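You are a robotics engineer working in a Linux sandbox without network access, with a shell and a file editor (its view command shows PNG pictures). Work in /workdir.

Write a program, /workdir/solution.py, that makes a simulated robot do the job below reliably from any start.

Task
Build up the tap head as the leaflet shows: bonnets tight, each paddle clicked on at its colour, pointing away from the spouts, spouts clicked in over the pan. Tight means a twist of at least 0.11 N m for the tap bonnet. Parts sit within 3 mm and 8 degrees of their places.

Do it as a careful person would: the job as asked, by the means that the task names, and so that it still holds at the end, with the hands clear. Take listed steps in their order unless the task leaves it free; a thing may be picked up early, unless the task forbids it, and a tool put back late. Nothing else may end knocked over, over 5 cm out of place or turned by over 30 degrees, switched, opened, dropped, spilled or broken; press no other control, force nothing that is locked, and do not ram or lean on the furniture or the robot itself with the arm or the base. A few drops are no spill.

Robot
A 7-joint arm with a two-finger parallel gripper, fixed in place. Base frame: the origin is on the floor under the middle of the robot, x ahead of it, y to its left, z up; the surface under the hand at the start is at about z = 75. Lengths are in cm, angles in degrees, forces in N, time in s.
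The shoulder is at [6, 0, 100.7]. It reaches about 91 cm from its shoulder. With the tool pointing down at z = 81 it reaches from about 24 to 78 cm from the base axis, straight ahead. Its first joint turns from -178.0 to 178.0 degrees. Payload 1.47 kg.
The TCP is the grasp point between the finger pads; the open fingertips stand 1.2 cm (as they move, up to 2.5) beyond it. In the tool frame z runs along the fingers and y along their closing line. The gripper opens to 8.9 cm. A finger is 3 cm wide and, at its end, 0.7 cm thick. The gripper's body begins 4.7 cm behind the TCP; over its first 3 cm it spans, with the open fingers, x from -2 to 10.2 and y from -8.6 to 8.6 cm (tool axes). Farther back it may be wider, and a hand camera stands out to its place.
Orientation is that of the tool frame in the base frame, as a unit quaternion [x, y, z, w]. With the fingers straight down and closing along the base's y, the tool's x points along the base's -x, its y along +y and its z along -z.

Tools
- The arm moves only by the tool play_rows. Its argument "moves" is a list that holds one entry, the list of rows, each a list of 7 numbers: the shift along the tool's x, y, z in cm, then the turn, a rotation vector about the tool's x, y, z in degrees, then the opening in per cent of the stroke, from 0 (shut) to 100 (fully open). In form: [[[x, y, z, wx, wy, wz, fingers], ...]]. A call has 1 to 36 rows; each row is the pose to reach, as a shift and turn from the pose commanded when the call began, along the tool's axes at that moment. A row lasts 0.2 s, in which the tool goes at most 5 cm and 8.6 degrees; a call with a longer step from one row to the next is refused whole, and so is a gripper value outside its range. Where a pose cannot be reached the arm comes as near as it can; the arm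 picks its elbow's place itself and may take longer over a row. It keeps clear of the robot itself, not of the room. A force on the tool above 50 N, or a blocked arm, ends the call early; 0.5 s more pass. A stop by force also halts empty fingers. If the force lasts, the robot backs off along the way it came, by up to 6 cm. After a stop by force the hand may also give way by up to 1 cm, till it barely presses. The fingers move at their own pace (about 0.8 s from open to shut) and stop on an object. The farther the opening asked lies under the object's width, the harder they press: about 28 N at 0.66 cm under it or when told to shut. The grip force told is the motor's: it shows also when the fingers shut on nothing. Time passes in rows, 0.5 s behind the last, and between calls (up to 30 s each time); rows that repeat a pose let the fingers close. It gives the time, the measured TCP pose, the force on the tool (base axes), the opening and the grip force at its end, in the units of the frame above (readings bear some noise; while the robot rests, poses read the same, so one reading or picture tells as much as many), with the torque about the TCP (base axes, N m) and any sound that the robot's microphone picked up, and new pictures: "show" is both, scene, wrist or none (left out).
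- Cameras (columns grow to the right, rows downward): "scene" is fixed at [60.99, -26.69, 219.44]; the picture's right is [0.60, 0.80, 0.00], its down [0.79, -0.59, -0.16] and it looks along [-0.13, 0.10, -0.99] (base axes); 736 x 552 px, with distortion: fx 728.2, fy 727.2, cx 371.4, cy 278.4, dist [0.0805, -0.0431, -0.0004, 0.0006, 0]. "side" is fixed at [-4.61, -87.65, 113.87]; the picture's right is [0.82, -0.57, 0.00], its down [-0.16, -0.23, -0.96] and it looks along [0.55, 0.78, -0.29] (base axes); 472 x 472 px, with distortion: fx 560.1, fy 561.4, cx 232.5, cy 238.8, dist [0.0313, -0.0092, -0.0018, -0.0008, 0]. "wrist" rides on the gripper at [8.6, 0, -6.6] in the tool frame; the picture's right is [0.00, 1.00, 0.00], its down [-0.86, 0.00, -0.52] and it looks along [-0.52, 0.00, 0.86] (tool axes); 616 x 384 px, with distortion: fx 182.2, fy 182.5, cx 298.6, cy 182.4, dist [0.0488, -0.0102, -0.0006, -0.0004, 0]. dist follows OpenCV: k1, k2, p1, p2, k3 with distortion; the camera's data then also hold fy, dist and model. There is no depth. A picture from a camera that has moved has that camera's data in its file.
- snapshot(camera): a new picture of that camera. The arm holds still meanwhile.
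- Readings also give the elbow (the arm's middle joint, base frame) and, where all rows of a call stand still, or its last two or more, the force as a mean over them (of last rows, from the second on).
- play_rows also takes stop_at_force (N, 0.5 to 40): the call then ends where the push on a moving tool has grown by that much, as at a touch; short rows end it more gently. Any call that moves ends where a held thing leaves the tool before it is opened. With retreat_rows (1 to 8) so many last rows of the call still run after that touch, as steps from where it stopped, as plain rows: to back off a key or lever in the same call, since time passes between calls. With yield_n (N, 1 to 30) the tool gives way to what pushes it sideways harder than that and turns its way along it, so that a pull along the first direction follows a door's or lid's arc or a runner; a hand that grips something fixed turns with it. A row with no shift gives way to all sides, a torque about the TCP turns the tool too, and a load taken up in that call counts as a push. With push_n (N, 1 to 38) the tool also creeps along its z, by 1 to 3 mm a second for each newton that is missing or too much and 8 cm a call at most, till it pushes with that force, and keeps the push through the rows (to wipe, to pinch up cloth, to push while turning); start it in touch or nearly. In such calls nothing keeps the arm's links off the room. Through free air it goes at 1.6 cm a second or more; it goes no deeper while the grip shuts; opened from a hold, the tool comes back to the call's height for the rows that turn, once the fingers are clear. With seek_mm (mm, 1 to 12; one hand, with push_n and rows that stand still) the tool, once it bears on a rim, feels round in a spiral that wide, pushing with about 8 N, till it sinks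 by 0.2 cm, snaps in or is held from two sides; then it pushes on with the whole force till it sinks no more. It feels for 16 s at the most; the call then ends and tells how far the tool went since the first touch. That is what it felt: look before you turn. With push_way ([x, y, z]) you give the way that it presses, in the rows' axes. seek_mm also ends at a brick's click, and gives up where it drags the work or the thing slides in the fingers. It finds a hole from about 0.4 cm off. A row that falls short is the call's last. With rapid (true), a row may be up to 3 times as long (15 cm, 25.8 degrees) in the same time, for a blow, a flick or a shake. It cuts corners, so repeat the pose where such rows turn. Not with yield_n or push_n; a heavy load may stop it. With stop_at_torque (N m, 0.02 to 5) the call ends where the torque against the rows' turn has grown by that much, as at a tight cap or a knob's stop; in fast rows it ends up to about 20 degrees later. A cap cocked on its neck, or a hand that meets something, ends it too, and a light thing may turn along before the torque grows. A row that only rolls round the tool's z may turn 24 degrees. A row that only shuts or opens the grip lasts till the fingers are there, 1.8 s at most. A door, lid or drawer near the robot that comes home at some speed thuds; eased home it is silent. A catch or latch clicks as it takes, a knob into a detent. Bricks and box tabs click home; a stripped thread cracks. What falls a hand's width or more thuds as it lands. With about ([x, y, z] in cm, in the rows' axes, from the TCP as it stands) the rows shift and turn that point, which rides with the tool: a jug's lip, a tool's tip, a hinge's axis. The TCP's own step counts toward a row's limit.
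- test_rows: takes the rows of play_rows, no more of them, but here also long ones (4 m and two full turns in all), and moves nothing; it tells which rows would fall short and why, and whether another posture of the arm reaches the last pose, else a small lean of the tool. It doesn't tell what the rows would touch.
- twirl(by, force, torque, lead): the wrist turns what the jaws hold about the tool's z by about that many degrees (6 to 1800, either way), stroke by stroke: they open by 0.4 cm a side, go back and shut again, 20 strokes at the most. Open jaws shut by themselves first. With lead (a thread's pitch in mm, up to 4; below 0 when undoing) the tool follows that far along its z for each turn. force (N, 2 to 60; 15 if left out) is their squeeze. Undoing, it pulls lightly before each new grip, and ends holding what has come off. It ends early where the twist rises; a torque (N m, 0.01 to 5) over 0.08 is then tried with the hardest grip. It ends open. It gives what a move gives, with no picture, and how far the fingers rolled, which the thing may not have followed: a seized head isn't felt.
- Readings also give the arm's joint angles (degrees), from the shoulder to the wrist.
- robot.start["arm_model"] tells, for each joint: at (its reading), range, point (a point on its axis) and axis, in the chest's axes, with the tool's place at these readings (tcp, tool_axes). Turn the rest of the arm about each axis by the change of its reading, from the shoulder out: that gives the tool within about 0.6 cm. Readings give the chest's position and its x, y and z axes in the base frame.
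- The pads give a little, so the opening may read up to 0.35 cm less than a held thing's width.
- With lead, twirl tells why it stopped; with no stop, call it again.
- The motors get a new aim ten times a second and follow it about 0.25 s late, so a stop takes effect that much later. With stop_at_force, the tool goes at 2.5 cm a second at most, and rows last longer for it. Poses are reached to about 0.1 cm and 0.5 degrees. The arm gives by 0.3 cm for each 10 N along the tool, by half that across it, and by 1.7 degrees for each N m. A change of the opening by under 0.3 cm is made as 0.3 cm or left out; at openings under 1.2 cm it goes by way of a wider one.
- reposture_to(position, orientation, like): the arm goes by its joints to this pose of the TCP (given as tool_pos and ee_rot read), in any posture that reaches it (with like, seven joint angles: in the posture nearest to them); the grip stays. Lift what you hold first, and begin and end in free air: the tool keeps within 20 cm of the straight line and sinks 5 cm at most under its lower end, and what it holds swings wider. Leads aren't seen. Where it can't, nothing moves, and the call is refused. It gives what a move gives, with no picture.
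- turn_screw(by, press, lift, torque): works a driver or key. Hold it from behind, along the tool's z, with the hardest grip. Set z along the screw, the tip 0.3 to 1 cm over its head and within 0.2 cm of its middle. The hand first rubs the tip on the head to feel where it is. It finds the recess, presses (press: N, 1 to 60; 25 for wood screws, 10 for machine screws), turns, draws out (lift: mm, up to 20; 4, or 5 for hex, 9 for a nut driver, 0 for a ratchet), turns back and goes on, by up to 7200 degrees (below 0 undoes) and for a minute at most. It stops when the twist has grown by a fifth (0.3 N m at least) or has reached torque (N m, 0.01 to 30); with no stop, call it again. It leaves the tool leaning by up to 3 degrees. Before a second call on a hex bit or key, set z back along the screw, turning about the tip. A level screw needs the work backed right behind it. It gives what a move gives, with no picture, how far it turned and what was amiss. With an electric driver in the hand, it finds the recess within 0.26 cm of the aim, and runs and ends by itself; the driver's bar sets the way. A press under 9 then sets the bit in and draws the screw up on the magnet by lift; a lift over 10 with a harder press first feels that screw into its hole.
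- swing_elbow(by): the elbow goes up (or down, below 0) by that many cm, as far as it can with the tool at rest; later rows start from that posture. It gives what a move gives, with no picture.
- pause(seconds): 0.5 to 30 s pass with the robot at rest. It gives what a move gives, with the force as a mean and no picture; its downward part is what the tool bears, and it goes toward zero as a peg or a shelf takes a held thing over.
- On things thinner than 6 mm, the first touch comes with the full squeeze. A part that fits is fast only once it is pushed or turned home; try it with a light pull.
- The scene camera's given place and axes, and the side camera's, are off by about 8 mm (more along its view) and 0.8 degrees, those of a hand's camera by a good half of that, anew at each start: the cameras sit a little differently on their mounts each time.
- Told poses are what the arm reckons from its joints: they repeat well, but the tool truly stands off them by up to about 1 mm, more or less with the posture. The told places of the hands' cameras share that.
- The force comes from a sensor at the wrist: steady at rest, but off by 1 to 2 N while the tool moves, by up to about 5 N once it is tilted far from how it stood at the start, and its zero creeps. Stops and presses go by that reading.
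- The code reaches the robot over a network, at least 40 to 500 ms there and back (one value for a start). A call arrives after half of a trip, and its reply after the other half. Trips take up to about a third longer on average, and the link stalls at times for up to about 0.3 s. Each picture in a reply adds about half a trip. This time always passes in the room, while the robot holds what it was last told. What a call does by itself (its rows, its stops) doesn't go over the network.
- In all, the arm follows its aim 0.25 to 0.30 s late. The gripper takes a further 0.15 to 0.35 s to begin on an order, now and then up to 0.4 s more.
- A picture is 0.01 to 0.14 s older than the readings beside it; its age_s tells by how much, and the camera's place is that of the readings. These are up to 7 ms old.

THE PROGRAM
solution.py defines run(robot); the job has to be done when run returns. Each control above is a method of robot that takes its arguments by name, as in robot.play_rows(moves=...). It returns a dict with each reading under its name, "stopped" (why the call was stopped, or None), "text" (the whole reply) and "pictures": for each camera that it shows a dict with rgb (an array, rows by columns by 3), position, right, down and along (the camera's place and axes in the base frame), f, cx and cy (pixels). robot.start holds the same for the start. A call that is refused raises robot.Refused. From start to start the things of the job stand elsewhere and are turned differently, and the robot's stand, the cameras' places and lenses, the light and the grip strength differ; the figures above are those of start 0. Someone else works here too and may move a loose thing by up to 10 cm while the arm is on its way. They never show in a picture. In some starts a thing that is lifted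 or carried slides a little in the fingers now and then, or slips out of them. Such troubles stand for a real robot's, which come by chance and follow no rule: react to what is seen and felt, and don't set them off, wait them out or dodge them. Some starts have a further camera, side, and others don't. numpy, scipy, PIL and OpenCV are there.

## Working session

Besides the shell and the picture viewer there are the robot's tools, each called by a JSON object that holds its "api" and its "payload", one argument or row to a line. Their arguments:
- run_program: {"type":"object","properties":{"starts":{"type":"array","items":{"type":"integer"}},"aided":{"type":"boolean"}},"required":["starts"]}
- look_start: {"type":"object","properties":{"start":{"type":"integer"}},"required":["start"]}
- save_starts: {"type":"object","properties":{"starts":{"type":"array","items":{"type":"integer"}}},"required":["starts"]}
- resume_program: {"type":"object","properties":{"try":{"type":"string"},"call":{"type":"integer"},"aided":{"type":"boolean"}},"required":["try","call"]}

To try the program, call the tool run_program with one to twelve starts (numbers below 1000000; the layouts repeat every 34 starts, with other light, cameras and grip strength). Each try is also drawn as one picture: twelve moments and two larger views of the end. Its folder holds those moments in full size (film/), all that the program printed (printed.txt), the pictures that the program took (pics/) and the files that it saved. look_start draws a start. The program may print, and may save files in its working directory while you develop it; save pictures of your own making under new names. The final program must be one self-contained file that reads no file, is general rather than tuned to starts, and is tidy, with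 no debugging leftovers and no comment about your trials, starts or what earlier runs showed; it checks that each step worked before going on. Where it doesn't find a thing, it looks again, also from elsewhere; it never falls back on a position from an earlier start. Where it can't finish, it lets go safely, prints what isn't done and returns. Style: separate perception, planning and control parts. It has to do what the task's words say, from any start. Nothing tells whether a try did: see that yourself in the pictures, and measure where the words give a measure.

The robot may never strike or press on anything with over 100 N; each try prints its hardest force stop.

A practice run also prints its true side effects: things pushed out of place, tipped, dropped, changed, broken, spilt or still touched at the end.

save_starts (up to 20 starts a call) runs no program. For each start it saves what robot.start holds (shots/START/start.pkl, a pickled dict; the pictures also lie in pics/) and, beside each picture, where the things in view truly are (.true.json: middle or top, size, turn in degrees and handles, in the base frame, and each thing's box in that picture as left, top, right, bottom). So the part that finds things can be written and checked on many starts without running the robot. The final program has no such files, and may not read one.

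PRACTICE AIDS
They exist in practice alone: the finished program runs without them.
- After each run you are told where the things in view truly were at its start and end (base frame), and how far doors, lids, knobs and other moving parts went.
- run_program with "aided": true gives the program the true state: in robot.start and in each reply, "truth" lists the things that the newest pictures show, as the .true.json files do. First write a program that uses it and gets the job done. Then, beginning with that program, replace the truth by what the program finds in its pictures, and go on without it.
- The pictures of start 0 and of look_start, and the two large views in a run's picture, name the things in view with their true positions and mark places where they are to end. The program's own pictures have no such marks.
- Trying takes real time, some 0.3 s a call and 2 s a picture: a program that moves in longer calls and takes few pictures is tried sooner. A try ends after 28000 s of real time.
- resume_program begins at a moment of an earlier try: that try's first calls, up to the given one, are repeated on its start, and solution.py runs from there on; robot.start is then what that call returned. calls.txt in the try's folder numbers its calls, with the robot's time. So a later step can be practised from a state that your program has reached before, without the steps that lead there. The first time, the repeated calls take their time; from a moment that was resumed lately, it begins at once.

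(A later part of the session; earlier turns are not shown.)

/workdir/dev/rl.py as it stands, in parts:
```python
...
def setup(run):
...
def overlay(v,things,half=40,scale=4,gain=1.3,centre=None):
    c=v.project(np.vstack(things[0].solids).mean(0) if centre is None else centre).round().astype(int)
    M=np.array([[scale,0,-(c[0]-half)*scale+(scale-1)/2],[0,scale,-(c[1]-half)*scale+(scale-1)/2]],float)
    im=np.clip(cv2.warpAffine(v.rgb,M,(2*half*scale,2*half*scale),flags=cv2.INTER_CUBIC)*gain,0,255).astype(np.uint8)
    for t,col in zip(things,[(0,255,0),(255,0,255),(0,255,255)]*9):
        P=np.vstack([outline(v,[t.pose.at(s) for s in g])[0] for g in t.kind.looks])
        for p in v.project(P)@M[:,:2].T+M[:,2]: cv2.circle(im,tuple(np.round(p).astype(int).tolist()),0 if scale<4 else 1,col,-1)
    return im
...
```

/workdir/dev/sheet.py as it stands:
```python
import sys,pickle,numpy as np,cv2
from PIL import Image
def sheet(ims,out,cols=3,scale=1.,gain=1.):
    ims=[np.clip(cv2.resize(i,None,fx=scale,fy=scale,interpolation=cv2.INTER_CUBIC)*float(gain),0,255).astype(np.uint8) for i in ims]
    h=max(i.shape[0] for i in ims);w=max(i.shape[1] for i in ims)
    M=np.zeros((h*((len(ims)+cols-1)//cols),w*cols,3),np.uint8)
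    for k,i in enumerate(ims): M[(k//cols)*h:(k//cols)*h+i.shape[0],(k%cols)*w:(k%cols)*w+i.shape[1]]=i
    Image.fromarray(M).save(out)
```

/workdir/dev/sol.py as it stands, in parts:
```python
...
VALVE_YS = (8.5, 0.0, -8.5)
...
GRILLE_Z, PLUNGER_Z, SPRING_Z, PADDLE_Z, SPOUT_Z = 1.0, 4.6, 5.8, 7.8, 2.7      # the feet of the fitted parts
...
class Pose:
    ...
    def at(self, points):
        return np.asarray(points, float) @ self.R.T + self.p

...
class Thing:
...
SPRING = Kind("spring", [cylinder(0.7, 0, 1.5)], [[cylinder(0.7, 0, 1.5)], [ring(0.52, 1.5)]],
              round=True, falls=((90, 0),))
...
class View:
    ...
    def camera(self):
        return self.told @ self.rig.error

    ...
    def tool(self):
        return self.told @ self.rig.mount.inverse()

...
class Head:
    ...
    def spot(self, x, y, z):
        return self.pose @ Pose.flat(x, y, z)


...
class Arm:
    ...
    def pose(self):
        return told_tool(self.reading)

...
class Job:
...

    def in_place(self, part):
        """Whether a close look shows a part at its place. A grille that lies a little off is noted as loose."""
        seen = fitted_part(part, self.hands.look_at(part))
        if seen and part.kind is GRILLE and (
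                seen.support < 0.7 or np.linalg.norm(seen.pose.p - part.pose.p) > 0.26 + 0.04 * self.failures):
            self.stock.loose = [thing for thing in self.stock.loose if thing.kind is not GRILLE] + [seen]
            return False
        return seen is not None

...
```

{"api": "run_program", "payload": {
  "starts": [178,179,180,181,182,183,184,185],
  "aided": true
}}

```text
start 178: the program ran to its end; ended at 1683 s after 752 calls; force stops 0; side effects: none; picture: runs/027_start178/film.png
truly, at the start (base frame, cm): drip pan middle [18.3, 32.7, 76.0], turned -50.0 degrees; drip grille middle [40.3, 14.8, 76.6], turned -43.0 degrees; tap plunger middle [7.2, 52.4, 77.3], turned 98.0 degrees; tap spring middle [29.5, 73.2, 75.7], turned -120.0 degrees; tap plunger middle [-3.1, 52.6, 77.3], turned -76.0 degrees; tap spring middle [32.8, 59.9, 75.7], turned -63.0 degrees; tap plunger middle [37.5, 61.8, 77.3], turned -78.0 degrees; tap spring middle [27.6, 45.6, 75.7], turned 91.0 degrees; tap bonnet middle [21.9, 57.2, 75.9], turned -113.0 degrees; red tap paddle middle [58.5, -1.4, 76.0], turned -65.0 degrees; spout middle [56.4, 15.8, 79.3], turned 40.0 degrees; tap bonnet middle [16.2, 53.8, 75.9], turned -84.0 degrees; yellow tap paddle middle [53.2, 5.5, 76.0], turned 112.0 degrees; spout middle [61.0, 19.6, 79.3], turned 40.0 degrees; tap bonnet middle [17.7, 65.3, 75.9], turned -150.0 degrees; blue tap paddle middle [79.7, 22.1, 76.0], turned 132.0 degrees
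truly, at the end (base frame, cm): drip pan middle [38.3, 32.8, 76.6], turned -45.0 degrees; drip grille middle [38.1, 32.7, 77.6], turned -45.0 degrees; tap plunger middle [45.6, 39.9, 81.9], turned 46.0 degrees; tap spring middle [45.6, 39.9, 81.5], turned -142.0 degrees; tap plunger middle [51.7, 34.0, 81.9], turned -130.0 degrees; tap spring middle [51.7, 34.0, 81.6], turned -97.0 degrees; tap plunger middle [39.6, 46.0, 81.9], turned 110.0 degrees; tap spring middle [39.5, 45.9, 81.5], turned 98.0 degrees; tap bonnet middle [51.6, 33.9, 81.9], turned -146.0 degrees; red tap paddle middle [40.9, 47.3, 83.8], turned -43.0 degrees; spout middle [34.8, 41.1, 81.6], turned -45.0 degrees; tap bonnet middle [39.6, 46.0, 81.9], turned -107.0 degrees; yellow tap paddle middle [46.9, 41.3, 83.8], turned -44.0 degrees; spout middle [46.8, 29.1, 81.6], turned -45.0 degrees; tap bonnet middle [45.6, 40.0, 81.9], turned 173.0 degrees; blue tap paddle middle [52.9, 35.2, 83.8], turned -46.0 degrees
real 940 cpu 167 | [752] The tap head is built up.

start 179: the program ran to its end; ended at 1908 s after 751 calls; force stops 0; side effects: none; picture: runs/027_start179/film.png
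truly, at the start (base frame, cm): drip pan middle [30.9, 19.9, 76.0], turned -96.0 degrees; drip grille middle [30.2, -14.1, 76.6], turned -86.0 degrees; tap plunger middle [38.8, 15.4, 77.3], turned -26.0 degrees; tap spring middle [37.6, 7.9, 75.7], turned 64.0 degrees; tap plunger middle [57.7, 16.5, 77.3], turned 123.0 degrees; tap spring middle [34.3, 0.5, 75.7], turned 151.0 degrees; tap plunger middle [51.6, 35.8, 77.3], turned -4.0 degrees; tap spring middle [38.5, 11.6, 75.7], turned -68.0 degrees; tap bonnet middle [39.7, 29.7, 75.9], turned 126.0 degrees; red tap paddle middle [33.3, -41.3, 76.0], turned 40.0 degrees; spout middle [41.1, -22.4, 79.3], turned -3.0 degrees; tap bonnet middle [50.5, 30.1, 75.9], turned -136.0 degrees; yellow tap paddle middle [46.6, -34.0, 76.0], turned 66.0 degrees; spout middle [47.1, -22.7, 79.3], turned -3.0 degrees; tap bonnet middle [70.5, 26.0, 75.9], turned -77.0 degrees; blue tap paddle middle [56.6, -34.1, 76.0], turned 149.0 degrees
truly, at the end (base frame, cm): drip pan middle [45.3, 1.0, 76.6], turned -90.0 degrees; drip grille middle [45.2, 1.0, 77.6], turned -90.0 degrees; tap plunger middle [55.5, 1.0, 81.9], turned -54.0 degrees; tap spring middle [55.6, -7.5, 81.6], turned 37.0 degrees; tap spring middle [48.5, 12.0, 78.2], turned -160.0 degrees; tap plunger middle [55.4, 9.5, 81.9], turned -24.0 degrees; tap spring middle [55.5, 1.0, 81.5], turned -84.0 degrees; tap bonnet middle [55.5, 9.5, 81.9], turned 92.0 degrees; red tap paddle middle [57.3, 9.5, 83.8], turned -89.0 degrees; spout middle [42.2, -45.8, 76.4], turned -141.0 degrees; tap bonnet middle [55.5, 1.0, 81.9], turned -171.0 degrees; yellow tap paddle middle [57.3, 1.0, 83.8], turned -89.0 degrees; spout middle [48.7, 1.0, 81.6], turned -90.0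 degrees; tap bonnet middle [55.5, -7.5, 81.9], turned -68.0 degrees; blue tap paddle middle [57.4, -7.4, 83.8], turned -89.0 degrees; spout middle [48.6, 9.5, 81.6], turned -89.0 degrees
real 955 cpu 109 | [751] Not done: fitting the spout of the blue valve; clicking the spout of the blue valve in.

start 180: the program ran to its end; ended at 426 s after 210 calls; force stops 0; side effects: none; picture: runs/027_start180/film.png
truly, at the start (base frame, cm): drip pan middle [33.1, 31.8, 76.0], turned -91.0 degrees; drip grille middle [29.3, -2.0, 76.6], turned -92.0 degrees; tap plunger middle [63.2, 18.4, 77.3], turned 60.0 degrees; tap spring middle [43.8, 21.4, 76.3], turned 94.0 degrees; tap plunger middle [55.5, 48.4, 77.3], turned -69.0 degrees; tap spring middle [62.5, 5.5, 75.7], turned 8.0 degrees; tap plunger middle [65.2, 32.4, 77.3], turned -118.0 degrees; tap spring middle [71.1, 31.3, 75.7], turned 159.0 degrees; tap bonnet middle [31.1, 47.6, 75.9], turned 22.0 degrees; red tap paddle middle [33.1, -22.7, 76.0], turned -106.0 degrees; spout middle [44.6, -12.3, 79.3], turned -23.0 degrees; tap bonnet middle [44.9, 46.5, 75.9], turned -134.0 degrees; yellow tap paddle middle [40.6, -24.3, 76.0], turned -180.0 degrees; spout middle [50.1, -14.7, 79.3], turned -23.0 degrees; tap bonnet middle [64.1, 44.8, 75.9], turned -117.0 degrees; blue tap paddle middle [58.5, -29.3, 76.0], turned 101.0 degrees
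truly, at the end (base frame, cm): drip pan middle [40.3, 19.6, 77.8], turned -88.0 degrees; drip grille middle [29.3, -2.0, 76.6], turned -92.0 degrees; tap plunger middle [63.2, 18.4, 77.3], turned 60.0 degrees; tap spring middle [43.8, 21.4, 76.3], turned 94.0 degrees; tap plunger middle [55.5, 48.4, 77.3], turned -69.0 degrees; tap spring middle [62.5, 5.5, 75.7], turned 8.0 degrees; tap plunger middle [65.2, 32.4, 77.3], turned -118.0 degrees; tap spring middle [71.1, 31.3, 75.7], turned 159.0 degrees; tap bonnet middle [31.1, 47.6, 75.9], turned 22.0 degrees; red tap paddle middle [33.1, -22.7, 76.0], turned -106.0 degrees; spout middle [44.6, -12.3, 79.3], turned -23.0 degrees; tap bonnet middle [44.9, 46.5, 75.9], turned -134.0 degrees; yellow tap paddle middle [40.6, -24.3, 76.0], turned -180.0 degrees; spout middle [50.1, -14.7, 79.3], turned -23.0 degrees; tap bonnet middle [64.1, 44.8, 75.9], turned -117.0 degrees; blue tap paddle middle [58.5, -29.3, 76.0], turned 101.0 degrees
real 307 cpu 102 | [210] Not done: fitting the pan; fitting the grille; fitting the plunger of the red valve; fitting the plunger of the yellow valve; fitting the plunger of the blue valve; fitting the spring of the red

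start 181: the program ran to its end; ended at 1519 s after 509 calls; force stops 0; side effects: none; picture: runs/027_start181/film.png
truly, at the start (base frame, cm): drip pan middle [34.8, 23.7, 76.0], turned 81.0 degrees; drip grille middle [30.9, -4.2, 76.6], turned 87.0 degrees; tap plunger middle [59.8, 49.7, 77.3], turned -154.0 degrees; tap spring middle [43.1, 54.8, 75.7], turned -84.0 degrees; tap plunger middle [31.1, 42.6, 77.3], turned -43.0 degrees; tap spring middle [39.9, 27.3, 75.7], turned 129.0 degrees; tap plunger middle [46.8, 33.5, 77.3], turned -67.0 degrees; tap spring middle [47.1, 40.6, 76.7], turned -145.0 degrees; tap bonnet middle [39.1, 41.5, 75.9], turned 36.0 degrees; red tap paddle middle [46.2, -18.1, 76.0], turned -142.0 degrees; spout middle [41.9, -5.0, 79.3], turned -17.0 degrees; tap bonnet middle [38.8, 58.0, 75.9], turned -111.0 degrees; yellow tap paddle middle [58.5, -20.0, 76.0], turned 111.0 degrees; spout middle [47.6, -6.8, 79.3], turned -18.0 degrees; tap bonnet middle [51.0, 53.7, 75.9], turned -165.0 degrees; blue tap paddle middle [73.5, -8.8, 76.0], turned 71.0 degrees
truly, at the end (base frame, cm): drip pan middle [45.3, 16.0, 76.6], turned 90.0 degrees; drip grille middle [45.3, 16.0, 77.6], turned 90.0 degrees; tap plunger middle [55.5, 7.5, 81.9], turned 172.0 degrees; tap spring middle [55.6, 24.5, 81.5], turned -102.0 degrees; tap plunger middle [55.5, 24.5, 81.9], turned -77.0 degrees; tap spring middle [55.5, 7.5, 81.5], turned -22.0 degrees; tap plunger middle [55.5, 16.0, 81.9], turned -28.0 degrees; tap spring middle [53.1, 11.9, 79.7], turned 141.0 degrees; tap bonnet middle [39.1, 41.5, 75.9], turned 36.0 degrees; red tap paddle middle [46.2, -18.1, 76.0], turned -142.0 degrees; spout middle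 [41.9, -5.0, 79.3], turned -17.0 degrees; tap bonnet middle [55.5, 24.5, 81.9], turned -167.0 degrees; yellow tap paddle middle [58.5, -20.0, 76.0], turned 111.0 degrees; spout middle [47.6, -6.8, 79.3], turned -18.0 degrees; tap bonnet middle [55.5, 16.0, 81.9], turned 12.0 degrees; blue tap paddle middle [73.5, -8.8, 76.0], turned 71.0 degrees
real 783 cpu 56 | [509] Not done: tightening the bonnet of the yellow valve; fitting the bonnet of the blue valve; tightening the bonnet of the blue valve; fitting the red paddle; clicking the red paddle on; fitting th

start 182: the program ran to its end; ended at 631 s after 316 calls; force stops 0; side effects: none; picture: runs/027_start182/film.png
truly, at the start (base frame, cm): drip pan middle [30.8, 17.8, 76.0], turned -93.0 degrees; drip grille middle [32.5, -9.8, 76.6], turned -87.0 degrees; tap plunger middle [64.4, 41.4, 77.3], turned -39.0 degrees; tap spring middle [50.7, 27.8, 76.7], turned 48.0 degrees; tap plunger middle [60.9, 7.9, 77.3], turned -52.0 degrees; tap spring middle [38.9, -0.6, 75.7], turned 68.0 degrees; tap plunger middle [44.2, 37.9, 77.3], turned 49.0 degrees; tap spring middle [37.9, 14.7, 75.7], turned 55.0 degrees; tap bonnet middle [38.1, 46.3, 75.9], turned -71.0 degrees; red tap paddle middle [31.6, -28.3, 76.0], turned -23.0 degrees; spout middle [43.1, -24.3, 79.3], turned 9.0 degrees; tap bonnet middle [50.9, 39.5, 75.9], turned 143.0 degrees; yellow tap paddle middle [47.3, -32.1, 76.0], turned -1.0 degrees; spout middle [49.0, -23.4, 79.3], turned 9.0 degrees; tap bonnet middle [71.7, 27.0, 75.9], turned -45.0 degrees; blue tap paddle middle [64.1, -30.0, 76.0], turned 15.0 degrees
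truly, at the end (base frame, cm): drip pan middle [45.4, 6.0, 76.6], turned -90.0 degrees; drip grille middle [45.5, 5.9, 77.6], turned -90.0 degrees; tap plunger middle [55.5, 6.0, 81.9], turned -71.0 degrees; tap spring middle [45.7, 7.7, 78.3], turned -174.0 degrees; tap plunger middle [55.4, -2.6, 81.9], turned 130.0 degrees; tap spring middle [55.5, 6.0, 81.5], turned 68.0 degrees; tap plunger middle [55.5, 14.5, 81.9], turned 18.0 degrees; tap spring middle [55.5, 14.5, 81.5], turned 64.0 degrees; tap bonnet middle [38.1, 46.3, 75.9], turned -71.0 degrees; red tap paddle middle [31.6, -28.3, 76.0], turned -23.0 degrees; spout middle [43.1, -24.3, 79.3], turned 9.0 degrees; tap bonnet middle [50.9, 39.5, 75.9], turned 143.0 degrees; yellow tap paddle middle [47.3, -32.1, 76.0], turned -1.0 degrees; spout middle [49.0, -23.4, 79.3], turned 9.0 degrees; tap bonnet middle [71.9, 26.3, 75.9], turned -46.0 degrees; blue tap paddle middle [64.1, -30.0, 76.0], turned 15.0 degrees
real 345 cpu 53 | [316] Not done: fitting the spring of the blue valve; fitting the bonnet of the red valve; tightening the bonnet of the red valve; fitting the bonnet of the yellow valve; tightening the bonnet of the

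start 183: the program ran to its end; ended at 1306 s after 505 calls; force stops 0; side effects: none; picture: runs/027_start183/film.png
truly, at the start (base frame, cm): drip pan middle [18.9, 42.8, 76.0], turned 128.0 degrees; drip grille middle [44.2, 19.0, 76.6], turned 140.0 degrees; tap plunger middle [39.8, 63.7, 77.3], turned 87.0 degrees; tap spring middle [24.9, 52.1, 75.7], turned -131.0 degrees; tap plunger middle [11.8, 63.2, 77.3], turned -109.0 degrees; tap spring middle [52.3, 49.3, 75.7], turned -119.0 degrees; tap plunger middle [19.5, 62.9, 77.3], turned 35.0 degrees; tap spring middle [30.2, 31.0, 75.7], turned -72.0 degrees; tap bonnet middle [16.6, 66.8, 75.9], turned 133.0 degrees; red tap paddle middle [57.4, 11.3, 76.0], turned -53.0 degrees; spout middle [55.1, 25.4, 79.3], turned 20.0 degrees; tap bonnet middle [21.9, 71.5, 75.9], turned -42.0 degrees; yellow tap paddle middle [59.5, 3.7, 76.0], turned -17.0 degrees; spout middle [60.7, 27.4, 79.3], turned 20.0 degrees; tap bonnet middle [29.5, 69.0, 75.9], turned 61.0 degrees; blue tap paddle middle [76.3, 26.5, 76.0], turned -121.0 degrees
truly, at the end (base frame, cm): drip pan middle [38.5, 39.8, 76.6], turned 135.0 degrees; drip grille middle [38.4, 39.7, 77.6], turned 135.0 degrees; tap plunger middle [45.6, 47.0, 81.9], turned 34.0 degrees; tap spring middle [45.7, 47.0, 81.5], turned 142.0 degrees; tap plunger middle [39.5, 53.1, 81.9], turned -139.0 degrees; tap plunger middle [51.6, 41.1, 81.9], turned -3.0 degrees; tap spring middle [39.6, 53.0, 81.6], turned -85.0 degrees; tap bonnet middle [45.6, 47.0, 81.9], turned 115.0 degrees; red tap paddle middle [40.9, 54.3, 83.8], turned -46.0 degrees; spout middle [34.7, 48.2, 81.6], turned -45.0 degrees; tap bonnet middle [51.6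, 41.0, 81.9], turned -78.0 degrees; yellow tap paddle middle [47.0, 48.3, 83.8], turned -47.0 degrees; spout middle [46.8, 36.2, 81.6], turned -45.0 degrees; tap bonnet middle [39.6, 53.0, 81.9], turned 46.0 degrees; blue tap paddle middle [52.9, 42.3, 83.8], turned -46.0 degrees; spout middle [40.8, 42.2, 81.6], turned -45.0 degrees
real 619 cpu 45 | [505] The tap head is built up.

start 184: the program ran to its end; ended at 828 s after 449 calls; force stops 0; side effects: taps plunger cold is still touched; picture: runs/027_start184/film.png
truly, at the start (base frame, cm): drip pan middle [28.1, 20.1, 76.0], turned -95.0 degrees; drip grille middle [26.6, -14.6, 76.6], turned -91.0 degrees; tap plunger middle [35.2, -8.6, 77.3], turned 30.0 degrees; tap spring middle [57.9, 6.1, 75.7], turned -55.0 degrees; tap plunger middle [45.9, 26.9, 77.3], turned 137.0 degrees; tap spring middle [62.1, 32.2, 75.7], turned -119.0 degrees; tap plunger middle [47.8, 22.7, 77.3], turned 104.0 degrees; tap spring middle [43.7, -3.1, 76.9], turned -31.0 degrees; tap bonnet middle [36.6, 29.4, 75.9], turned 84.0 degrees; red tap paddle middle [28.0, -33.6, 76.0], turned -6.0 degrees; spout middle [35.5, -26.3, 79.3], turned 0.0 degrees; tap bonnet middle [38.5, 35.7, 75.9], turned 110.0 degrees; yellow tap paddle middle [35.2, -35.5, 76.0], turned 161.0 degrees; spout middle [41.5, -26.3, 79.3], turned 0.0 degrees; tap bonnet middle [63.1, 13.9, 75.9], turned 93.0 degrees; blue tap paddle middle [51.2, -38.3, 76.0], turned 110.0 degrees
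truly, at the end (base frame, cm): drip pan middle [40.3, -4.0, 76.6], turned 90.0 degrees; drip grille middle [40.3, -4.0, 77.6], turned -90.0 degrees; tap plunger middle [50.5, -4.1, 81.9], turned 23.0 degrees; tap spring middle [57.9, 6.1, 75.7], turned -55.0 degrees; tap plunger middle [50.5, 4.5, 81.9], turned 116.0 degrees; tap spring middle [62.1, 32.2, 75.7], turned -119.0 degrees; tap plunger middle [55.2, 23.6, 99.1], turned -130.0 degrees; tap spring middle [53.4, 32.0, 75.7], turned 3.0 degrees; tap bonnet middle [36.6, 29.4, 75.9], turned 84.0 degrees; red tap paddle middle [28.0, -33.6, 76.0], turned -6.0 degrees; spout middle [35.5, -26.3, 79.3], turned 0.0 degrees; tap bonnet middle [38.5, 35.7, 75.9], turned 110.0 degrees; yellow tap paddle middle [35.2, -35.5, 76.0], turned 161.0 degrees; spout middle [41.5, -26.3, 79.3], turned 0.0 degrees; tap bonnet middle [63.1, 13.9, 75.9], turned 93.0 degrees; blue tap paddle middle [51.2, -38.3, 76.0], turned 110.0 degrees
real 500 cpu 125 | [449] Not done: fitting the plunger of the blue valve; fitting the spring of the red valve; fitting the spring of the yellow valve; fitting the spring of the blue valve; fitting the bonnet of the red

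start 185: the program ran to its end; ended at 2119 s after 1027 calls; force stops 1, the hardest at 50 N; side effects: none; picture: runs/027_start185/film.png
truly, at the start (base frame, cm): drip pan middle [31.4, 20.1, 76.0], turned -86.0 degrees; drip grille middle [34.5, -12.2, 76.6], turned -70.0 degrees; tap plunger middle [58.0, 29.3, 77.3], turned 176.0 degrees; tap spring middle [44.8, 17.4, 75.7], turned 145.0 degrees; tap plunger middle [61.9, 4.3, 77.3], turned 20.0 degrees; tap spring middle [42.1, 4.7, 76.9], turned -138.0 degrees; tap plunger middle [61.5, 28.6, 77.3], turned -23.0 degrees; tap spring middle [46.3, 34.6, 75.7], turned 123.0 degrees; tap bonnet middle [40.4, 36.4, 75.9], turned 53.0 degrees; red tap paddle middle [38.8, -34.2, 76.0], turned 24.0 degrees; spout middle [48.5, -24.9, 79.3], turned 14.0 degrees; tap bonnet middle [43.4, 41.8, 75.9], turned -6.0 degrees; yellow tap paddle middle [46.7, -33.6, 76.0], turned 98.0 degrees; spout middle [54.4, -23.4, 79.3], turned 14.0 degrees; tap bonnet middle [68.1, 37.7, 75.9], turned 129.0 degrees; blue tap paddle middle [64.6, -33.4, 76.0], turned 71.0 degrees
truly, at the end (base frame, cm): drip pan middle [45.4, 1.1, 76.6], turned -90.0 degrees; drip grille middle [45.5, 1.0, 77.6], turned -90.0 degrees; tap plunger middle [55.5, -7.5, 81.9], turned -81.0 degrees; tap spring middle [55.4, 1.0, 81.5], turned 69.0 degrees; tap plunger middle [55.5, 9.5, 81.9], turned -11.0 degrees; tap spring middle [55.5, -7.6, 81.5], turned 175.0 degrees; tap plunger middle [55.5, 1.0, 81.9], turned -43.0 degrees; tap spring middle [55.5, 9.5, 81.5], turned 105.0 degrees; tap bonnet middle [55.5, -7.5, 81.9], turned -19.0 degrees; red tap paddle middle [57.3, 9.5, 83.8], turned -90.0 degrees;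 spout middle [48.6, 9.5, 81.6], turned -89.0 degrees; tap bonnet middle [55.5, 9.5, 81.9], turned -70.0 degrees; yellow tap paddle middle [57.3, 1.1, 83.8], turned -89.0 degrees; spout middle [48.7, 1.0, 81.6], turned -90.0 degrees; tap bonnet middle [55.5, 1.0, 81.9], turned 103.0 degrees; blue tap paddle middle [57.4, -7.5, 83.8], turned -90.0 degrees
real 1134 cpu 164 | [1027] Not done: fitting the spout of the blue valve; clicking the spout of the blue valve in.
```

```bash
cd /workdir && for k in 178 179 180 181 182 183 184 185; do echo == $k; grep -E "While|traced" runs/027_start$k/out.txt | sed 's/While fitting the //; s/array//; s/ of the / /; s/ valve//' | cut -c1-130 ; done
```

```text
== 178
[60] pan: INJECTED drop at [-12.   3.  10.]
[75]   traced pan [35. 33. 83.] -> (([35.8, 33.2, 77. ]), 2, 0.46) true ([35.8, 33.3, 77.2], 0)
[103] pan: the pan is not where it was
[115]   traced pan [36. 33. 77.] -> (([35.8, 33.1, 77. ]), 2, 0.45) true ([35.8, 33.3, 77.2], 0)
[145] pan: the pan is not where it was
[157]   traced pan [36. 33. 77.] -> (([35.8, 33.1, 77. ]), 2, 0.44) true ([35.8, 33.3, 77.2], 0)
[182] pan: the pan is not where it was
[259] plunger red: INJECTED drop at [ 1. 18. 11.]
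[270]   traced plunger [33. 53. 83.] -> (([35.4, 58.8, 77.3]), 0, 0.52) true ([35.4, 58.8, 77.3], 0)
[506] red paddle: INJECTED drop at [ -5. -16.  17.]
[517]   traced red paddle [56. 26. 90.] -> (([51.2, 19.5, 76.2]), 164, 0.38) true ([51.0, 19.8, 76.0], 90)
[646] blue paddle: no free way for the arm
[648]   traced red paddle [56. 26. 90.] -> None true None
[648]   traced blue paddle [53. 35. 84.] -> None true None
== 179
[158] spring red: the spring does not show at its place
[168]   traced spring [55. 10. 82.] -> (([54.9, 10. , 82.8]), 12, 0.33) true ([54.9, 10.0, 82.7], 0)
[235] spring blue: the spring is not where it was
[245]   traced spring [55. 10. 83.] -> (([55.4,  9.4, 82.6]), 17, 0.32) true ([55.2, 9.4, 82.7], 22)
[499] spout red: INJECTED drop at [-13. -20.  13.]
[510]   traced spout [ 42. -20.  85.] -> (([ 43.7, -41.1,  78.6]), 154, 0.32) true ([41.9, -45.3, 76.5], 96)
[586] spout blue: the spout is not where it was
[598]   traced spout [ 44. -41.  78.] -> (([ 42.8, -44.6,  76.5]), 107, 0.45) true ([41.9, -45.3, 76.5], 96)
[627] spout blue: the spout was not gripped well
[638]   traced spout [ 43. -45.  77.] -> (([ 42.9, -44.6,  76.5]), 108, 0.42) true ([42.0, -45.3, 76.5], 96)
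[667] spout blue: the spout was not gripped well
[678]   traced spout [ 43. -45.  77.] -> (([ 43. , -44.7,  76.4]), 96, 0.44) true ([42.1, -45.4, 76.4], 96)
[707] spout blue: the spout was not gripped well
[718]   traced spout [ 43. -45.  76.] -> (([ 42.7, -44.8,  76.8]), 100, 0.44) true ([42.0, -45.6, 76.4], 96)
[747] spout blue: the spout was not gripped well
== 180
[59] pan: INJECTED drop at [-12.   6.  10.]
[71]   traced pan [43. 17. 83.] -> (([39.3, 17.9, 77.8]), 45, 0.4) true ([38.9, 17.9, 77.8], 90)
[99] pan: the pan is not where it was
[110]   traced pan [39. 18. 78.] -> (([39.1, 19.6, 75.6]), 5, 0.29) true ([39.7, 20.0, 77.8], 90)
[136] pan: no pan is in sight
[146]   traced pan [39. 18. 78.] -> (([39.2, 19.5, 77.2]), 42, 0.21) true ([40.1, 19.7, 77.8], 90)
[168] pan: no pan is in sight
[178]   traced pan [39. 18. 78.] -> (([40.4, 19.8, 77.9]), 53, 0.23) true ([40.3, 19.6, 77.8], 90)
[204] pan: the pan is not where it was
== 181
[216] spring blue: INJECTED drop at [-21.  12.  17.]
[230]   traced spring [34. 28. 90.] -> (([35.5, 28.9, 75.7]), 90, 0.39) true ([35.5, 28.9, 75.7], 90)
[256] spring blue: the spring is not where it was
[381] While tightening the bonnet yellow: the bonnet did not get tight
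[412] While tightening the bonnet yellow: the bonnet did not get tight
[443] While tightening the bonnet yellow: the bonnet did not get tight
[474] While tightening the bonnet yellow: the bonnet did not get tight
[505] While tightening the bonnet yellow: the bonnet did not get tight
== 182
[76] grille: INJECTED drop at [-12.  -4.   9.]
[91]   traced grille [43.  2. 81.] -> (([44.3,  2.5, 78.1]), 20, 0.34) true ([44.7, 2.5, 78.5], 21)
[117] grille: the arm fell short of a pose
[270] spring blue: INJECTED drop at [ 0.  4. 17.]
[281]   traced spring [56. 10. 90.] -> (([45.7,  7.6, 78.5]), 149, 0.27) true ([45.7, 7.7, 78.3], 90)
[309] spring blue: the fingers met something beside the spring
[312] spring blue: the arm fell short of a pose
[314] spring blue: the arm fell short of a pose
[316] spring blue: the arm fell short of a pose
== 183
[73] grille: the arm was stopped: stopped in row 3: the held thing left the tool; the commanded pose is now the measured one
[84]   traced grille [42. 31. 82.] -> (([41.6, 29.3, 77.1]), 15, 0.16) true ([43.7, 19.8, 76.6], 0)
[382] blue paddle: the blue paddle was not gripped well
== 184
[42] While clearing the pocket: the arm fell short of a pose
[64] While clearing the pocket: the arm fell short of a pose
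[129] pan: INJECTED drop at [-10.  -0.   8.]
[145]   traced pan [40. -4. 81.] -> (([40.3, -4.2, 76.6]), 0, 0.44) true ([40.4, -4.1, 76.6], 0)
[201] plunger red: INJECTED drop at [-0. 18. 13.]
[212]   traced plunger [50. 14. 86.] -> (([49.8, 13.4, 76.2]), 115, 0.64) true ([49.9, 13.4, 76.0], 110)
[265] plunger yellow: INJECTED drop at [-10.  -4.  13.]
[276]   traced plunger [41. -8. 86.] -> (([39.5, -8. , 80. ]), 0, 0.72) true ([39.4, -8.0, 79.9], 0)
[329] plunger blue: INJECTED drop at [-4. 28.  7.]
[340]   traced plunger [46. 23. 80.] -> (([46.2, 23.3, 75.9]), 98, 0.69) true ([46.1, 23.2, 75.6], 98)
[443] plunger blue: no free way for the arm
[444] plunger blue: no free way for the arm
[445] plunger blue: no free way for the arm
[446] plunger blue: no free way for the arm
== 185
[84] grille: the grille is not where it was
[127] grille: the grille does not show at its place
[138]   traced grille [45.  1. 78.] -> (([45.5,  0.9, 79.3]), 0, 0.24) true ([45.5, 1.0, 77.6], 0)
[389] red paddle: INJECTED drop at [ 0.  8. 13.]
[401]   traced red paddle [57. 10. 86.] -> (([65.2, 10.7, 76.2]), 164, 0.65) true ([65.3, 10.6, 75.7], 164)
[432] red paddle: the arm was stopped: stopped in row 2: the held thing left the tool; the commanded pose is now the measured one
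[442]   traced red paddle [65. 11. 82.] -> (([63.7, 12.6, 76.1]), 90, 0.61) true ([64.0, 12.5, 75.7], 164)
[466] red paddle: the red paddle is not where it was
[476]   traced red paddle [64. 12. 76.] -> (([63.9, 12.5, 76.2]), 164, 0.7) true ([64.0, 12.5, 75.7], 164)
[734] spout yellow: INJECTED drop at [  1. -11.  22.]
[745]   traced spout [ 56. -12.  94.] -> (([ 45.8, -25.9,  76.4]), 80, 0.42) true ([54.4, -23.4, 79.3], 3)
[775] spout yellow: the spout was not gripped well
[787]   traced spout [ 46. -26.  76.] -> (([ 45.8, -25.7,  76.4]), 80, 0.41) true ([54.4, -23.4, 79.3], 3)
[841] spout blue: the spout was not gripped well
[852]   traced spout [ 46. -26.  76.] -> (([ 45.9, -25.5,  76.4]), 80, 0.37) true ([48.7, 1.0, 81.6], 0)
[883] spout blue: the spout was not gripped well
[897]   traced spout [ 46. -25.  76.] -> (([ 45.8, -25.2,  76.4]), 80, 0.44) true ([48.7, 1.0, 81.6], 0)
[929] spout blue: the spout was not gripped well
[944]   traced spout [ 46. -25.  76.] -> (([ 45.8, -25. ,  76.5]), 81, 0.46) true ([48.7, 1.0, 81.6], 0)
[982] spout blue: the spout was not gripped well
[994]   traced spout [ 46. -25.  76.] -> (([ 45.6, -24.9,  76.5]), 81, 0.43) true ([48.7, 1.0, 81.6], 0)
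[1023] spout blue: the spout was not gripped well
```

```bash
cd /workdir && seg(){ awk -F'[][]' -v a=$2 -v b=$3 '$2>=a && $2<=b' runs/$1/out.txt | cut -c1-150; echo; }; seg 027_start179 140 200; seg 027_start181 175 381
```

```text
[140]   seen spring 0.91 [0.   0.09] [34.3   0.53 75.  ]
[143]   seen spring 0.49 [0. 0.] [34.3   0.53 75.  ]
[145]   took spring 0 1.48 17.8 [ 28.   1.  78.   0.  -0. 179.]
[150]   down True 1.99
[151]   seek [-0.29  0.08  0.5 ] stopped in row 4: it sank and bears again, or is held from two sides; 
[152]   down True 0.5
[153]   seek [-0.5   0.51  0.37] stopped in row 4: it sank and bears again, or is held from two sides; 
[158] While fitting the spring of the red valve: the spring does not show at its place
[168]   traced spring [55. 10. 82.] -> (array([54.9, 10. , 82.8]), 12, 0.33) true ([54.9, 10.0, 82.7], 0)
[192]   seen spring 0.9 [-0.01  0.03] [37.55  7.97 75.  ]
[195]   seen spring 0.44 [0. 0.] [37.55  7.97 75.  ]
[197]   took spring 0 1.48 18.9 [ 33.  14.  78.   0.  -0. 216.]

[175]   seen spring 1.87 [-0.74  0.02] [39.27 26.95 75.7 ]
[178]   seen spring 0.35 [0. 0.] [39.27 26.95 75.7 ]
[180]   took spring 1 1.36 6.2 [ 42.  39.  78.   0.   0. 179.]
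[190]   seen spring 2.23 [0.04 0.16] [34.47 32.1  75.7 ]
[193]   seen spring 0.42 [0. 0.] [34.47 32.1  75.7 ]
[195]   took spring 1 1.36 5.3 [ 45.  48.  78.  -0.   0. 170.]
[205]   seen spring 0.81 [ 0.06 -0.7 ] [34.48 27.59 75.  ]
[208]   seen spring 0.53 [0. 0.] [34.48 27.59 75.  ]
[210]   took spring 0 1.43 22.3 [ 40.  44.  78.   0.  -0. 176.]
[216] While fitting the spring of the blue valve: INJECTED drop at [-21.  12.  17.]
[230]   traced spring [34. 28. 90.] -> (array([35.5, 28.9, 75.7]), 90, 0.39) true ([35.5, 28.9, 75.7], 90)
[256]   seen spring 0.0 [0. 0.] [47.57 43.79 75.96]
[256] While fitting the spring of the blue valve: the spring is not where it was
[282]   seen spring 0.4 [-0.   -0.01] [34.97 28.35 75.69]
[285]   seen spring 0.39 [ 0.   -0.01] [34.97 28.34 75.69]
[287]   took spring 1 1.36 22.0 [ 42.  45.  78.  -0.   0. 183.]
[297]   seen spring 0.95 [-0.39  0.54] [34.21 32.18 75.  ]
[300]   seen spring 0.5 [0. 0.] [34.21 32.18 75.  ]
[302]   took spring 0 1.47 21.6 [ 43.  49.  78.   0.  -0. 181.]
[307]   down False -0.1
[312] fitting the bonnet of the red valve
[314]   seen bonnet 0.71 [0.05 0.04] [38.82 57.98 74.96]
[317]   seen bonnet 0.56 [-0.01  0.  ] [38.81 57.98 74.96]
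[319]   took bonnet 0 3.19 22.2 [ 67.  60.  78.   0.  -0. 201.]
[324]   down True 1.07
[325]   seek [0.11 0.06 0.03] stopped in row 4: it sank and bears again, or is held from two sides; 
[330] tightening the bonnet of the red valve
[337]   rolled 200 None [ 0.04 -0.04 -0.12]
[338]   twirled 1082 the twist at the wrist rose to the torque asked for [ 0.04  0.01 -0.51]
[342]   top 0.09
[343] fitting the bonnet of the yellow valve
[346]   seen bonnet 0.67 [0.05 0.01] [50.96 53.72 74.96]
[349]   seen bonnet 0.55 [ 0. -0.] [50.97 53.72 74.96]
[351]   took bonnet 0 3.19 22.1 [ 70.  50.  78.   0.  -0. 185.]
[356]   down True 1.66
[357]   seek [-0.05 -0.03  1.36] None
[358]   down True 1.41
[359]   seek [-0.16  0.1   1.28] None
[362]   down True 2.83
[363]   seek [-0.06 -0.42  1.33] stopped in row 4: it sank and bears again, or is held from two sides; 
[364]   down True 1.33
[365]   seek [-0.43 -0.09  0.61] stopped in row 4: it sank and bears again, or is held from two sides; 
[366]   down True 0.61
[367]   seek [-0.49 -0.65  0.56] None
[372] tightening the bonnet of the yellow valve
[379]   rolled 200 None [ 0.06 -0.12 -0.1 ]
[380]   twirled 1180 None [-0.05 -0.02  0.04]
[381]   twirled 1400 None [-0.08  0.02  0.03]
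[381] While tightening the bonnet of the yellow valve: the bonnet did not get tight
```

```bash
cd /workdir && cat src/27_spring.py src/50_kin.py
```

```text
# =============================================================================
# Perception: springs, seen closely from above
# =============================================================================

COIL_STEP = 0.05                                 # cell size of the flattened picture
COIL_PITCH = 0.25
HELIX_ANGLE = -3.6


def offset(image, shift):
    """The flattened picture as it is at some shift (cm) from each cell."""
    warp = np.c_[np.eye(2), -np.asarray(shift)[1::-1] / COIL_STEP]
    return cv2.warpAffine(image, warp, image.shape[::-1], borderMode=cv2.BORDER_REPLICATE)


def ring_scores(light):
    """How much each cell looks like the middle of a bright coil round a darker hole."""
    smooth = cv2.GaussianBlur(light, (0, 0), 0.8)
    sides = []
    for direction in ring(1.0, 0, 20):
        hole, coil, outside = (offset(smooth, direction * radius) for radius in (0.40, 0.61, 0.82))
        sides.append(0.6 * np.tanh((coil - hole) / 0.2) + 0.4 * np.tanh(np.abs(coil - outside) / 0.2))
    return np.sort(sides, 0)[:13].mean(0)


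def stripe_scores(light):
    """How strongly the turns of a lying spring show round each cell, and the heading across them."""
    detail = cv2.GaussianBlur(light, (0, 0), 0.7) - cv2.GaussianBlur(light, (0, 0), 2.0)
    x, y = np.indices(light.shape) * COIL_STEP
    scores, directions = [], ring(1.0, 0, 48)[:24]
    for along in directions:
        phase = (2 * np.pi / COIL_PITCH * (x * along[0] + y * along[1])).astype(np.float32)
        across = np.cross(UP, along)
        waves = [cv2.GaussianBlur(detail * f(phase), (0, 0), 2.2) for f in (np.cos, np.sin)]
        waves = [sum(offset(wave, across * side) for side in (-0.3, -0.1, 0.1, 0.3)) / 4 for wave in waves]
        turns = [np.hypot(*(offset(wave, along * step) for wave in waves)) for step in np.arange(-0.5, 0.6, 0.25)]
        scores.append(1 / np.mean(1 / (np.array(turns) + 1e-3), 0))
    scores = np.array(scores)
    weights = np.maximum(scores - 0.6 * scores.max(0), 0)
    doubled = np.tensordot((directions @ [1, 1j, 0]) ** 2, weights, 1)
    return scores.max(0) / 0.04, np.angle(doubled, deg=True) / 2


def springs_in(view, area, half_x, half_y, floor_at):
    """The springs, standing or lying, that a close view shows on a patch round a pose; the clearest first."""
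    points = plane_grid(area.raised(1.4), half_x + 1, half_y + 1, COIL_STEP)
    light = np.log(view.sample(view.map("light"), points) + 0.15 * view.map("level"))
    shown = cv2.erode(view.sample(view.map("open"), points), disc(15), borderValue=0) > 0.99
    rings, (stripes, headings) = ring_scores(light), stripe_scores(light)
    found = []
    for scores, least in ((stripes, 0.9), (rings, 0.56 - 0.35 * (1 - steepness(view, area.p)))):
        peaks = (scores == cv2.dilate(scores, disc(25))) & (scores > least) & shown
        for cell in sorted(map(tuple, np.argwhere(peaks)), key=lambda cell: -scores[cell]):
            near = np.linalg.norm(points - points[cell], axis=-1) < (0.15 if scores is rings else 0.5)
            weights = near * np.maximum(scores - 0.8 * scores[cell], 0)
            seen = np.tensordot(weights, points, 2) / weights.sum()
            floor = floor_at(seen)
            top = view.on_level(view.project(seen), floor + (1.4 if scores is rings else 1.25))[0]
            pose = Pose.flat(*top[:2], floor)
            if scores is stripes:
                pose = SPRING.laid(1, Pose.flat(*pose.p, area.yaw + headings[cell] + HELIX_ANGLE + 90))
            spring = Thing(SPRING, pose, support=float(scores[cell]))
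            if all(np.linalg.norm(spring.middle - other.middle) > 1.25 for other in found):
                found.append(spring)
    return found


# =============================================================================
# Planning: the arm's reach and its paths
# =============================================================================

class Kinematics:
    """The arm as robot.start describes it, taken with its elbow up."""

    def __init__(self, start):
        model = start["arm_model"]
        chest = Pose(np.array(start["chest position"], float), np.array(start["chest axes"], float).T)
        self.zero = np.array(model["at"], float)
        self.limits = np.array(model["range"], float)
        self.points = chest.at(model["point"])
        self.axes = np.array(model["axis"], float) @ chest.R.T
        self.tool = chest @ Pose(np.array(model["tcp"], float), np.array(model["tool_axes"], float).T)
        self.shoulder = self.points[0]

    def forward(self, angles):
        """The tool's pose, and each joint's point and axis."""
        moved = Pose(np.zeros(3), np.eye(3))
        points, axes = [], []
        for point, axis, change in zip(self.points, self.axes, angles - self.zero):
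            points.append(moved.at(point))
            axes.append(moved.R @ axis)
            rotation = turn(axis * change)
            moved = moved @ Pose(point - rotation @ point, rotation)
        return moved @ self.tool, np.array(points), np.array(axes)

    def polar(self, pose):
        """[radius, azimuth, height, lean x, lean y, twist] of a tool pose, seen from the shoulder."""
        offset = pose.p - self.shoulder
        azimuth = heading(offset)
        R = about_z(-azimuth) @ pose.R
        across = np.cross(-UP, R[:, 2])
        lean = np.degrees(np.arctan2(np.linalg.norm(across), -R[2, 2])) * across / (np.linalg.norm(across) + 1e-12)
        twist = heading((turn(-lean) @ R @ TOOL_DOWN)[:, 0]) % 360
        return np.array([np.hypot(*offset[:2]), azimuth, pose.p[2], lean[0], lean[1], twist])

    def from_polar(self, values):
        radius, azimuth, z, lean_x, lean_y, twist = values
        swing = about_z(azimuth)
        return Pose(np.r_[(self.shoulder + radius * swing[:, 0])[:2], z],
                    swing @ turn([lean_x, lean_y, 0.0]) @ tool_axes(twist))

    def solve(self, pose):
        """Joint angles for a pose, clear of the joints' ends and of full stretch, or None."""
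        radius, azimuth, *_, twist = self.polar(pose)
        angles = np.array([azimuth, radius - 35.0, 0.0, 190.0 - 1.6 * radius, 0.0, 55.0, 180.0 - twist])
        freedom = np.array([1.0, 1.0, 0.2, 1.0, 1.0, 1.0, 1.0])
        margin = np.array([7.0, 7.0, 7.0, 1.0, 7.0, 7.0, 7.0])
        for _ in range(25):
            tool, points, axes = self.forward(angles)
            error = np.r_[pose.p - tool.p, 20 * np.radians(turn_vector(pose.R @ tool.R.T))]
            if np.linalg.norm(error) < 0.1:
                inside = (angles > self.limits[:, 0] + margin) & (angles < self.limits[:, 1] - margin)
                return angles if inside.all() and angles[3] > 38 and abs(angles[4]) < 100 and angles[5] > 18 else None
            jacobian = np.hstack([np.cross(axes, tool.p - points), 20 * axes]).T * freedom
            step = np.degrees(jacobian.T @ np.linalg.solve(jacobian @ jacobian.T + 0.5 * np.eye(6), error))
            angles = angles + freedom * step * min(1.0, 25 / np.abs(step).max())
        return None

    def may_reach(self, pose):
        """A quick first test: how far from the shoulder the wrist would have to be."""
        return np.linalg.norm(pose.at([0, 0, -24.7]) - self.shoulder) < 76.0

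    def reaches(self, *poses):
        return all(self.solve(pose) is not None for pose in poses)

    def within(self, pose, inner, outer):
        """A pose brought to between two distances from the robot; there the tool needs no lean."""
        values = self.polar(pose)
        if not inner <= values[0] <= outer:
            values[0] = np.clip(values[0], inner, outer)
            values[3:5] *= 0.5
        return self.from_polar(values)

    def sweep(self, stations, wrist):
        """Poses along arcs round the shoulder, through some stations, that keep the wrist within its range."""
        values = [self.polar(pose) for pose in stations]
        values[0][5] += 360 * round((180 - wrist - values[0][5]) / 360)
        for k in range(1, len(values) // 2):
            values[k][5] = values[0][5] + wrap(values[k][5] - values[0][5])
        poses = []
        for a, b in zip(values, values[1:]):
            b[1] = a[1] + wrap(b[1] - a[1])
            size = np.abs(b - a) @ [1 / 2, max(a[0], b[0]) / 110, 1 / 2, 1 / 3, 1 / 3, 1 / 3]
            count = int(size + 0.999)
            poses += [self.from_polar(a + (b - a) * k / count) for k in range(1, count + 1)]
        return poses or stations[-1:]


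def line(start, goal, step=2.0):
    """Poses along a straight move."""
    shift, spin = goal.p - start.p, turn_vector(goal.R @ start.R.T)
    count = int(max(np.linalg.norm(shift) / step, np.linalg.norm(spin) / 3.0) + 0.999)
    return [Pose(start.p + shift * k / count, turn(spin * k / count) @ start.R) for k in range(1, count + 1)]


def cornered(*legs):
    """One path of several legs; the pose between two legs is given twice, so that it is met."""
    return [pose for leg in legs for pose in leg + leg[-1:]][:-1]
```

```bash
cd /workdir && seg(){ awk -F'[][]' -v a=$2 -v b=$3 '$2>=a && $2<=b' runs/$1/out.txt | cut -c1-150; echo; }; seg 027_start181 135 174; cat > /tmp/a.py <<'EOF'
from rl import *
ims=[]
for run,lo,hi in (('027_start179',143,192),('027_start181',135,174)):
    log,vs,rig,head=setup(run)
    for v in vs:
        if lo<=v.i<=hi and ('carry' in v.where or 'in_place' in v.where):
            y=min(VALVE_YS,key=lambda y:np.linalg.norm(head.pose.at([0,y,0])[:2]-(v.tool.p if 'carry' in v.where else v.camera.p)[:2]))
            c=v.tool.at([0,0,2.5]) if 'carry' in v.where else head.pose.at([0,y,6.9])
            im=overlay(v,[Thing(SPRING,head.spot(0,y,SPRING_Z))],32,5,1.2,c); cv2.putText(im,f'{run[-3:]} {v.i}',(5,20),0,.6,(255,255,0),2); ims.append(im)
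            print(run,v.i,[(t['centre'],t['tilt']) for t in v.truth if 'spring' in t['name'] and t['centre'][2]>80], v.tool.at([0,0,2.5]).round(2))
sheet(ims,'v/a.png',4)
EOF
dev/py /tmp/a.py
```

```text
[135]   seen spring 0.81 [-0.01  0.  ] [43.12 54.73 75.  ]
[138]   seen spring 0.47 [0. 0.] [43.12 54.73 75.  ]
[140]   took spring 0 1.43 21.9 [ 66.  56.  78.   0.  -0. 184.]
[145]   down True 2.8
[146]   seek [ 0.19  0.07 -0.1 ] stopped in row 4: it sank and bears again, or is held from two sides; 
[151] fitting the spring of the yellow valve
[153]   seen spring 0.92 [-0.    0.07] [47.16 40.63 75.96]
[156]   seen spring 0.43 [0. 0.] [47.16 40.63 75.96]
[158]   took spring 0 1.41 6.0 [ 58.  45.  79.   0.  -0. 175.]
[163]   down True 2.73
[164]   seek [-0.06 -0.06  1.95] stopped in row 4: it sank and bears again, or is held from two sides; 
[165]   down True 1.96
[166]   seek [-0.02  0.23  1.46] stopped in row 4: it sank and bears again, or is held from two sides; 
[167]   down True 1.47
[168]   seek [ 0.05  0.13 -0.1 ] stopped in row 4: it sank and bears again, or is held from two sides; 
[173] fitting the spring of the blue valve

027_start179 149 [([55.4, 9.5, 86.2], 0)] [55.41  9.58 86.12]
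027_start179 158 [([54.9, 10.0, 82.7], 0)] [49.52  8.38 83.29]
027_start179 190 [([54.9, 10.0, 82.7], 0)] [49.75  8.5  83.25]
027_start181 144 [([55.6, 24.6, 86.1], 0)] [55.57 24.57 86.08]
027_start181 151 [([55.6, 24.5, 81.5], 0)] [50.15 21.9  83.2 ]
027_start181 162 [([55.6, 24.5, 81.5], 0), ([55.3, 15.9, 86.1], 0)] [55.34 15.92 85.98]
027_start181 173 [([55.6, 24.5, 81.5], 0), ([55.1, 15.9, 82.5], 68)] [49.82 14.17 83.2 ]
```

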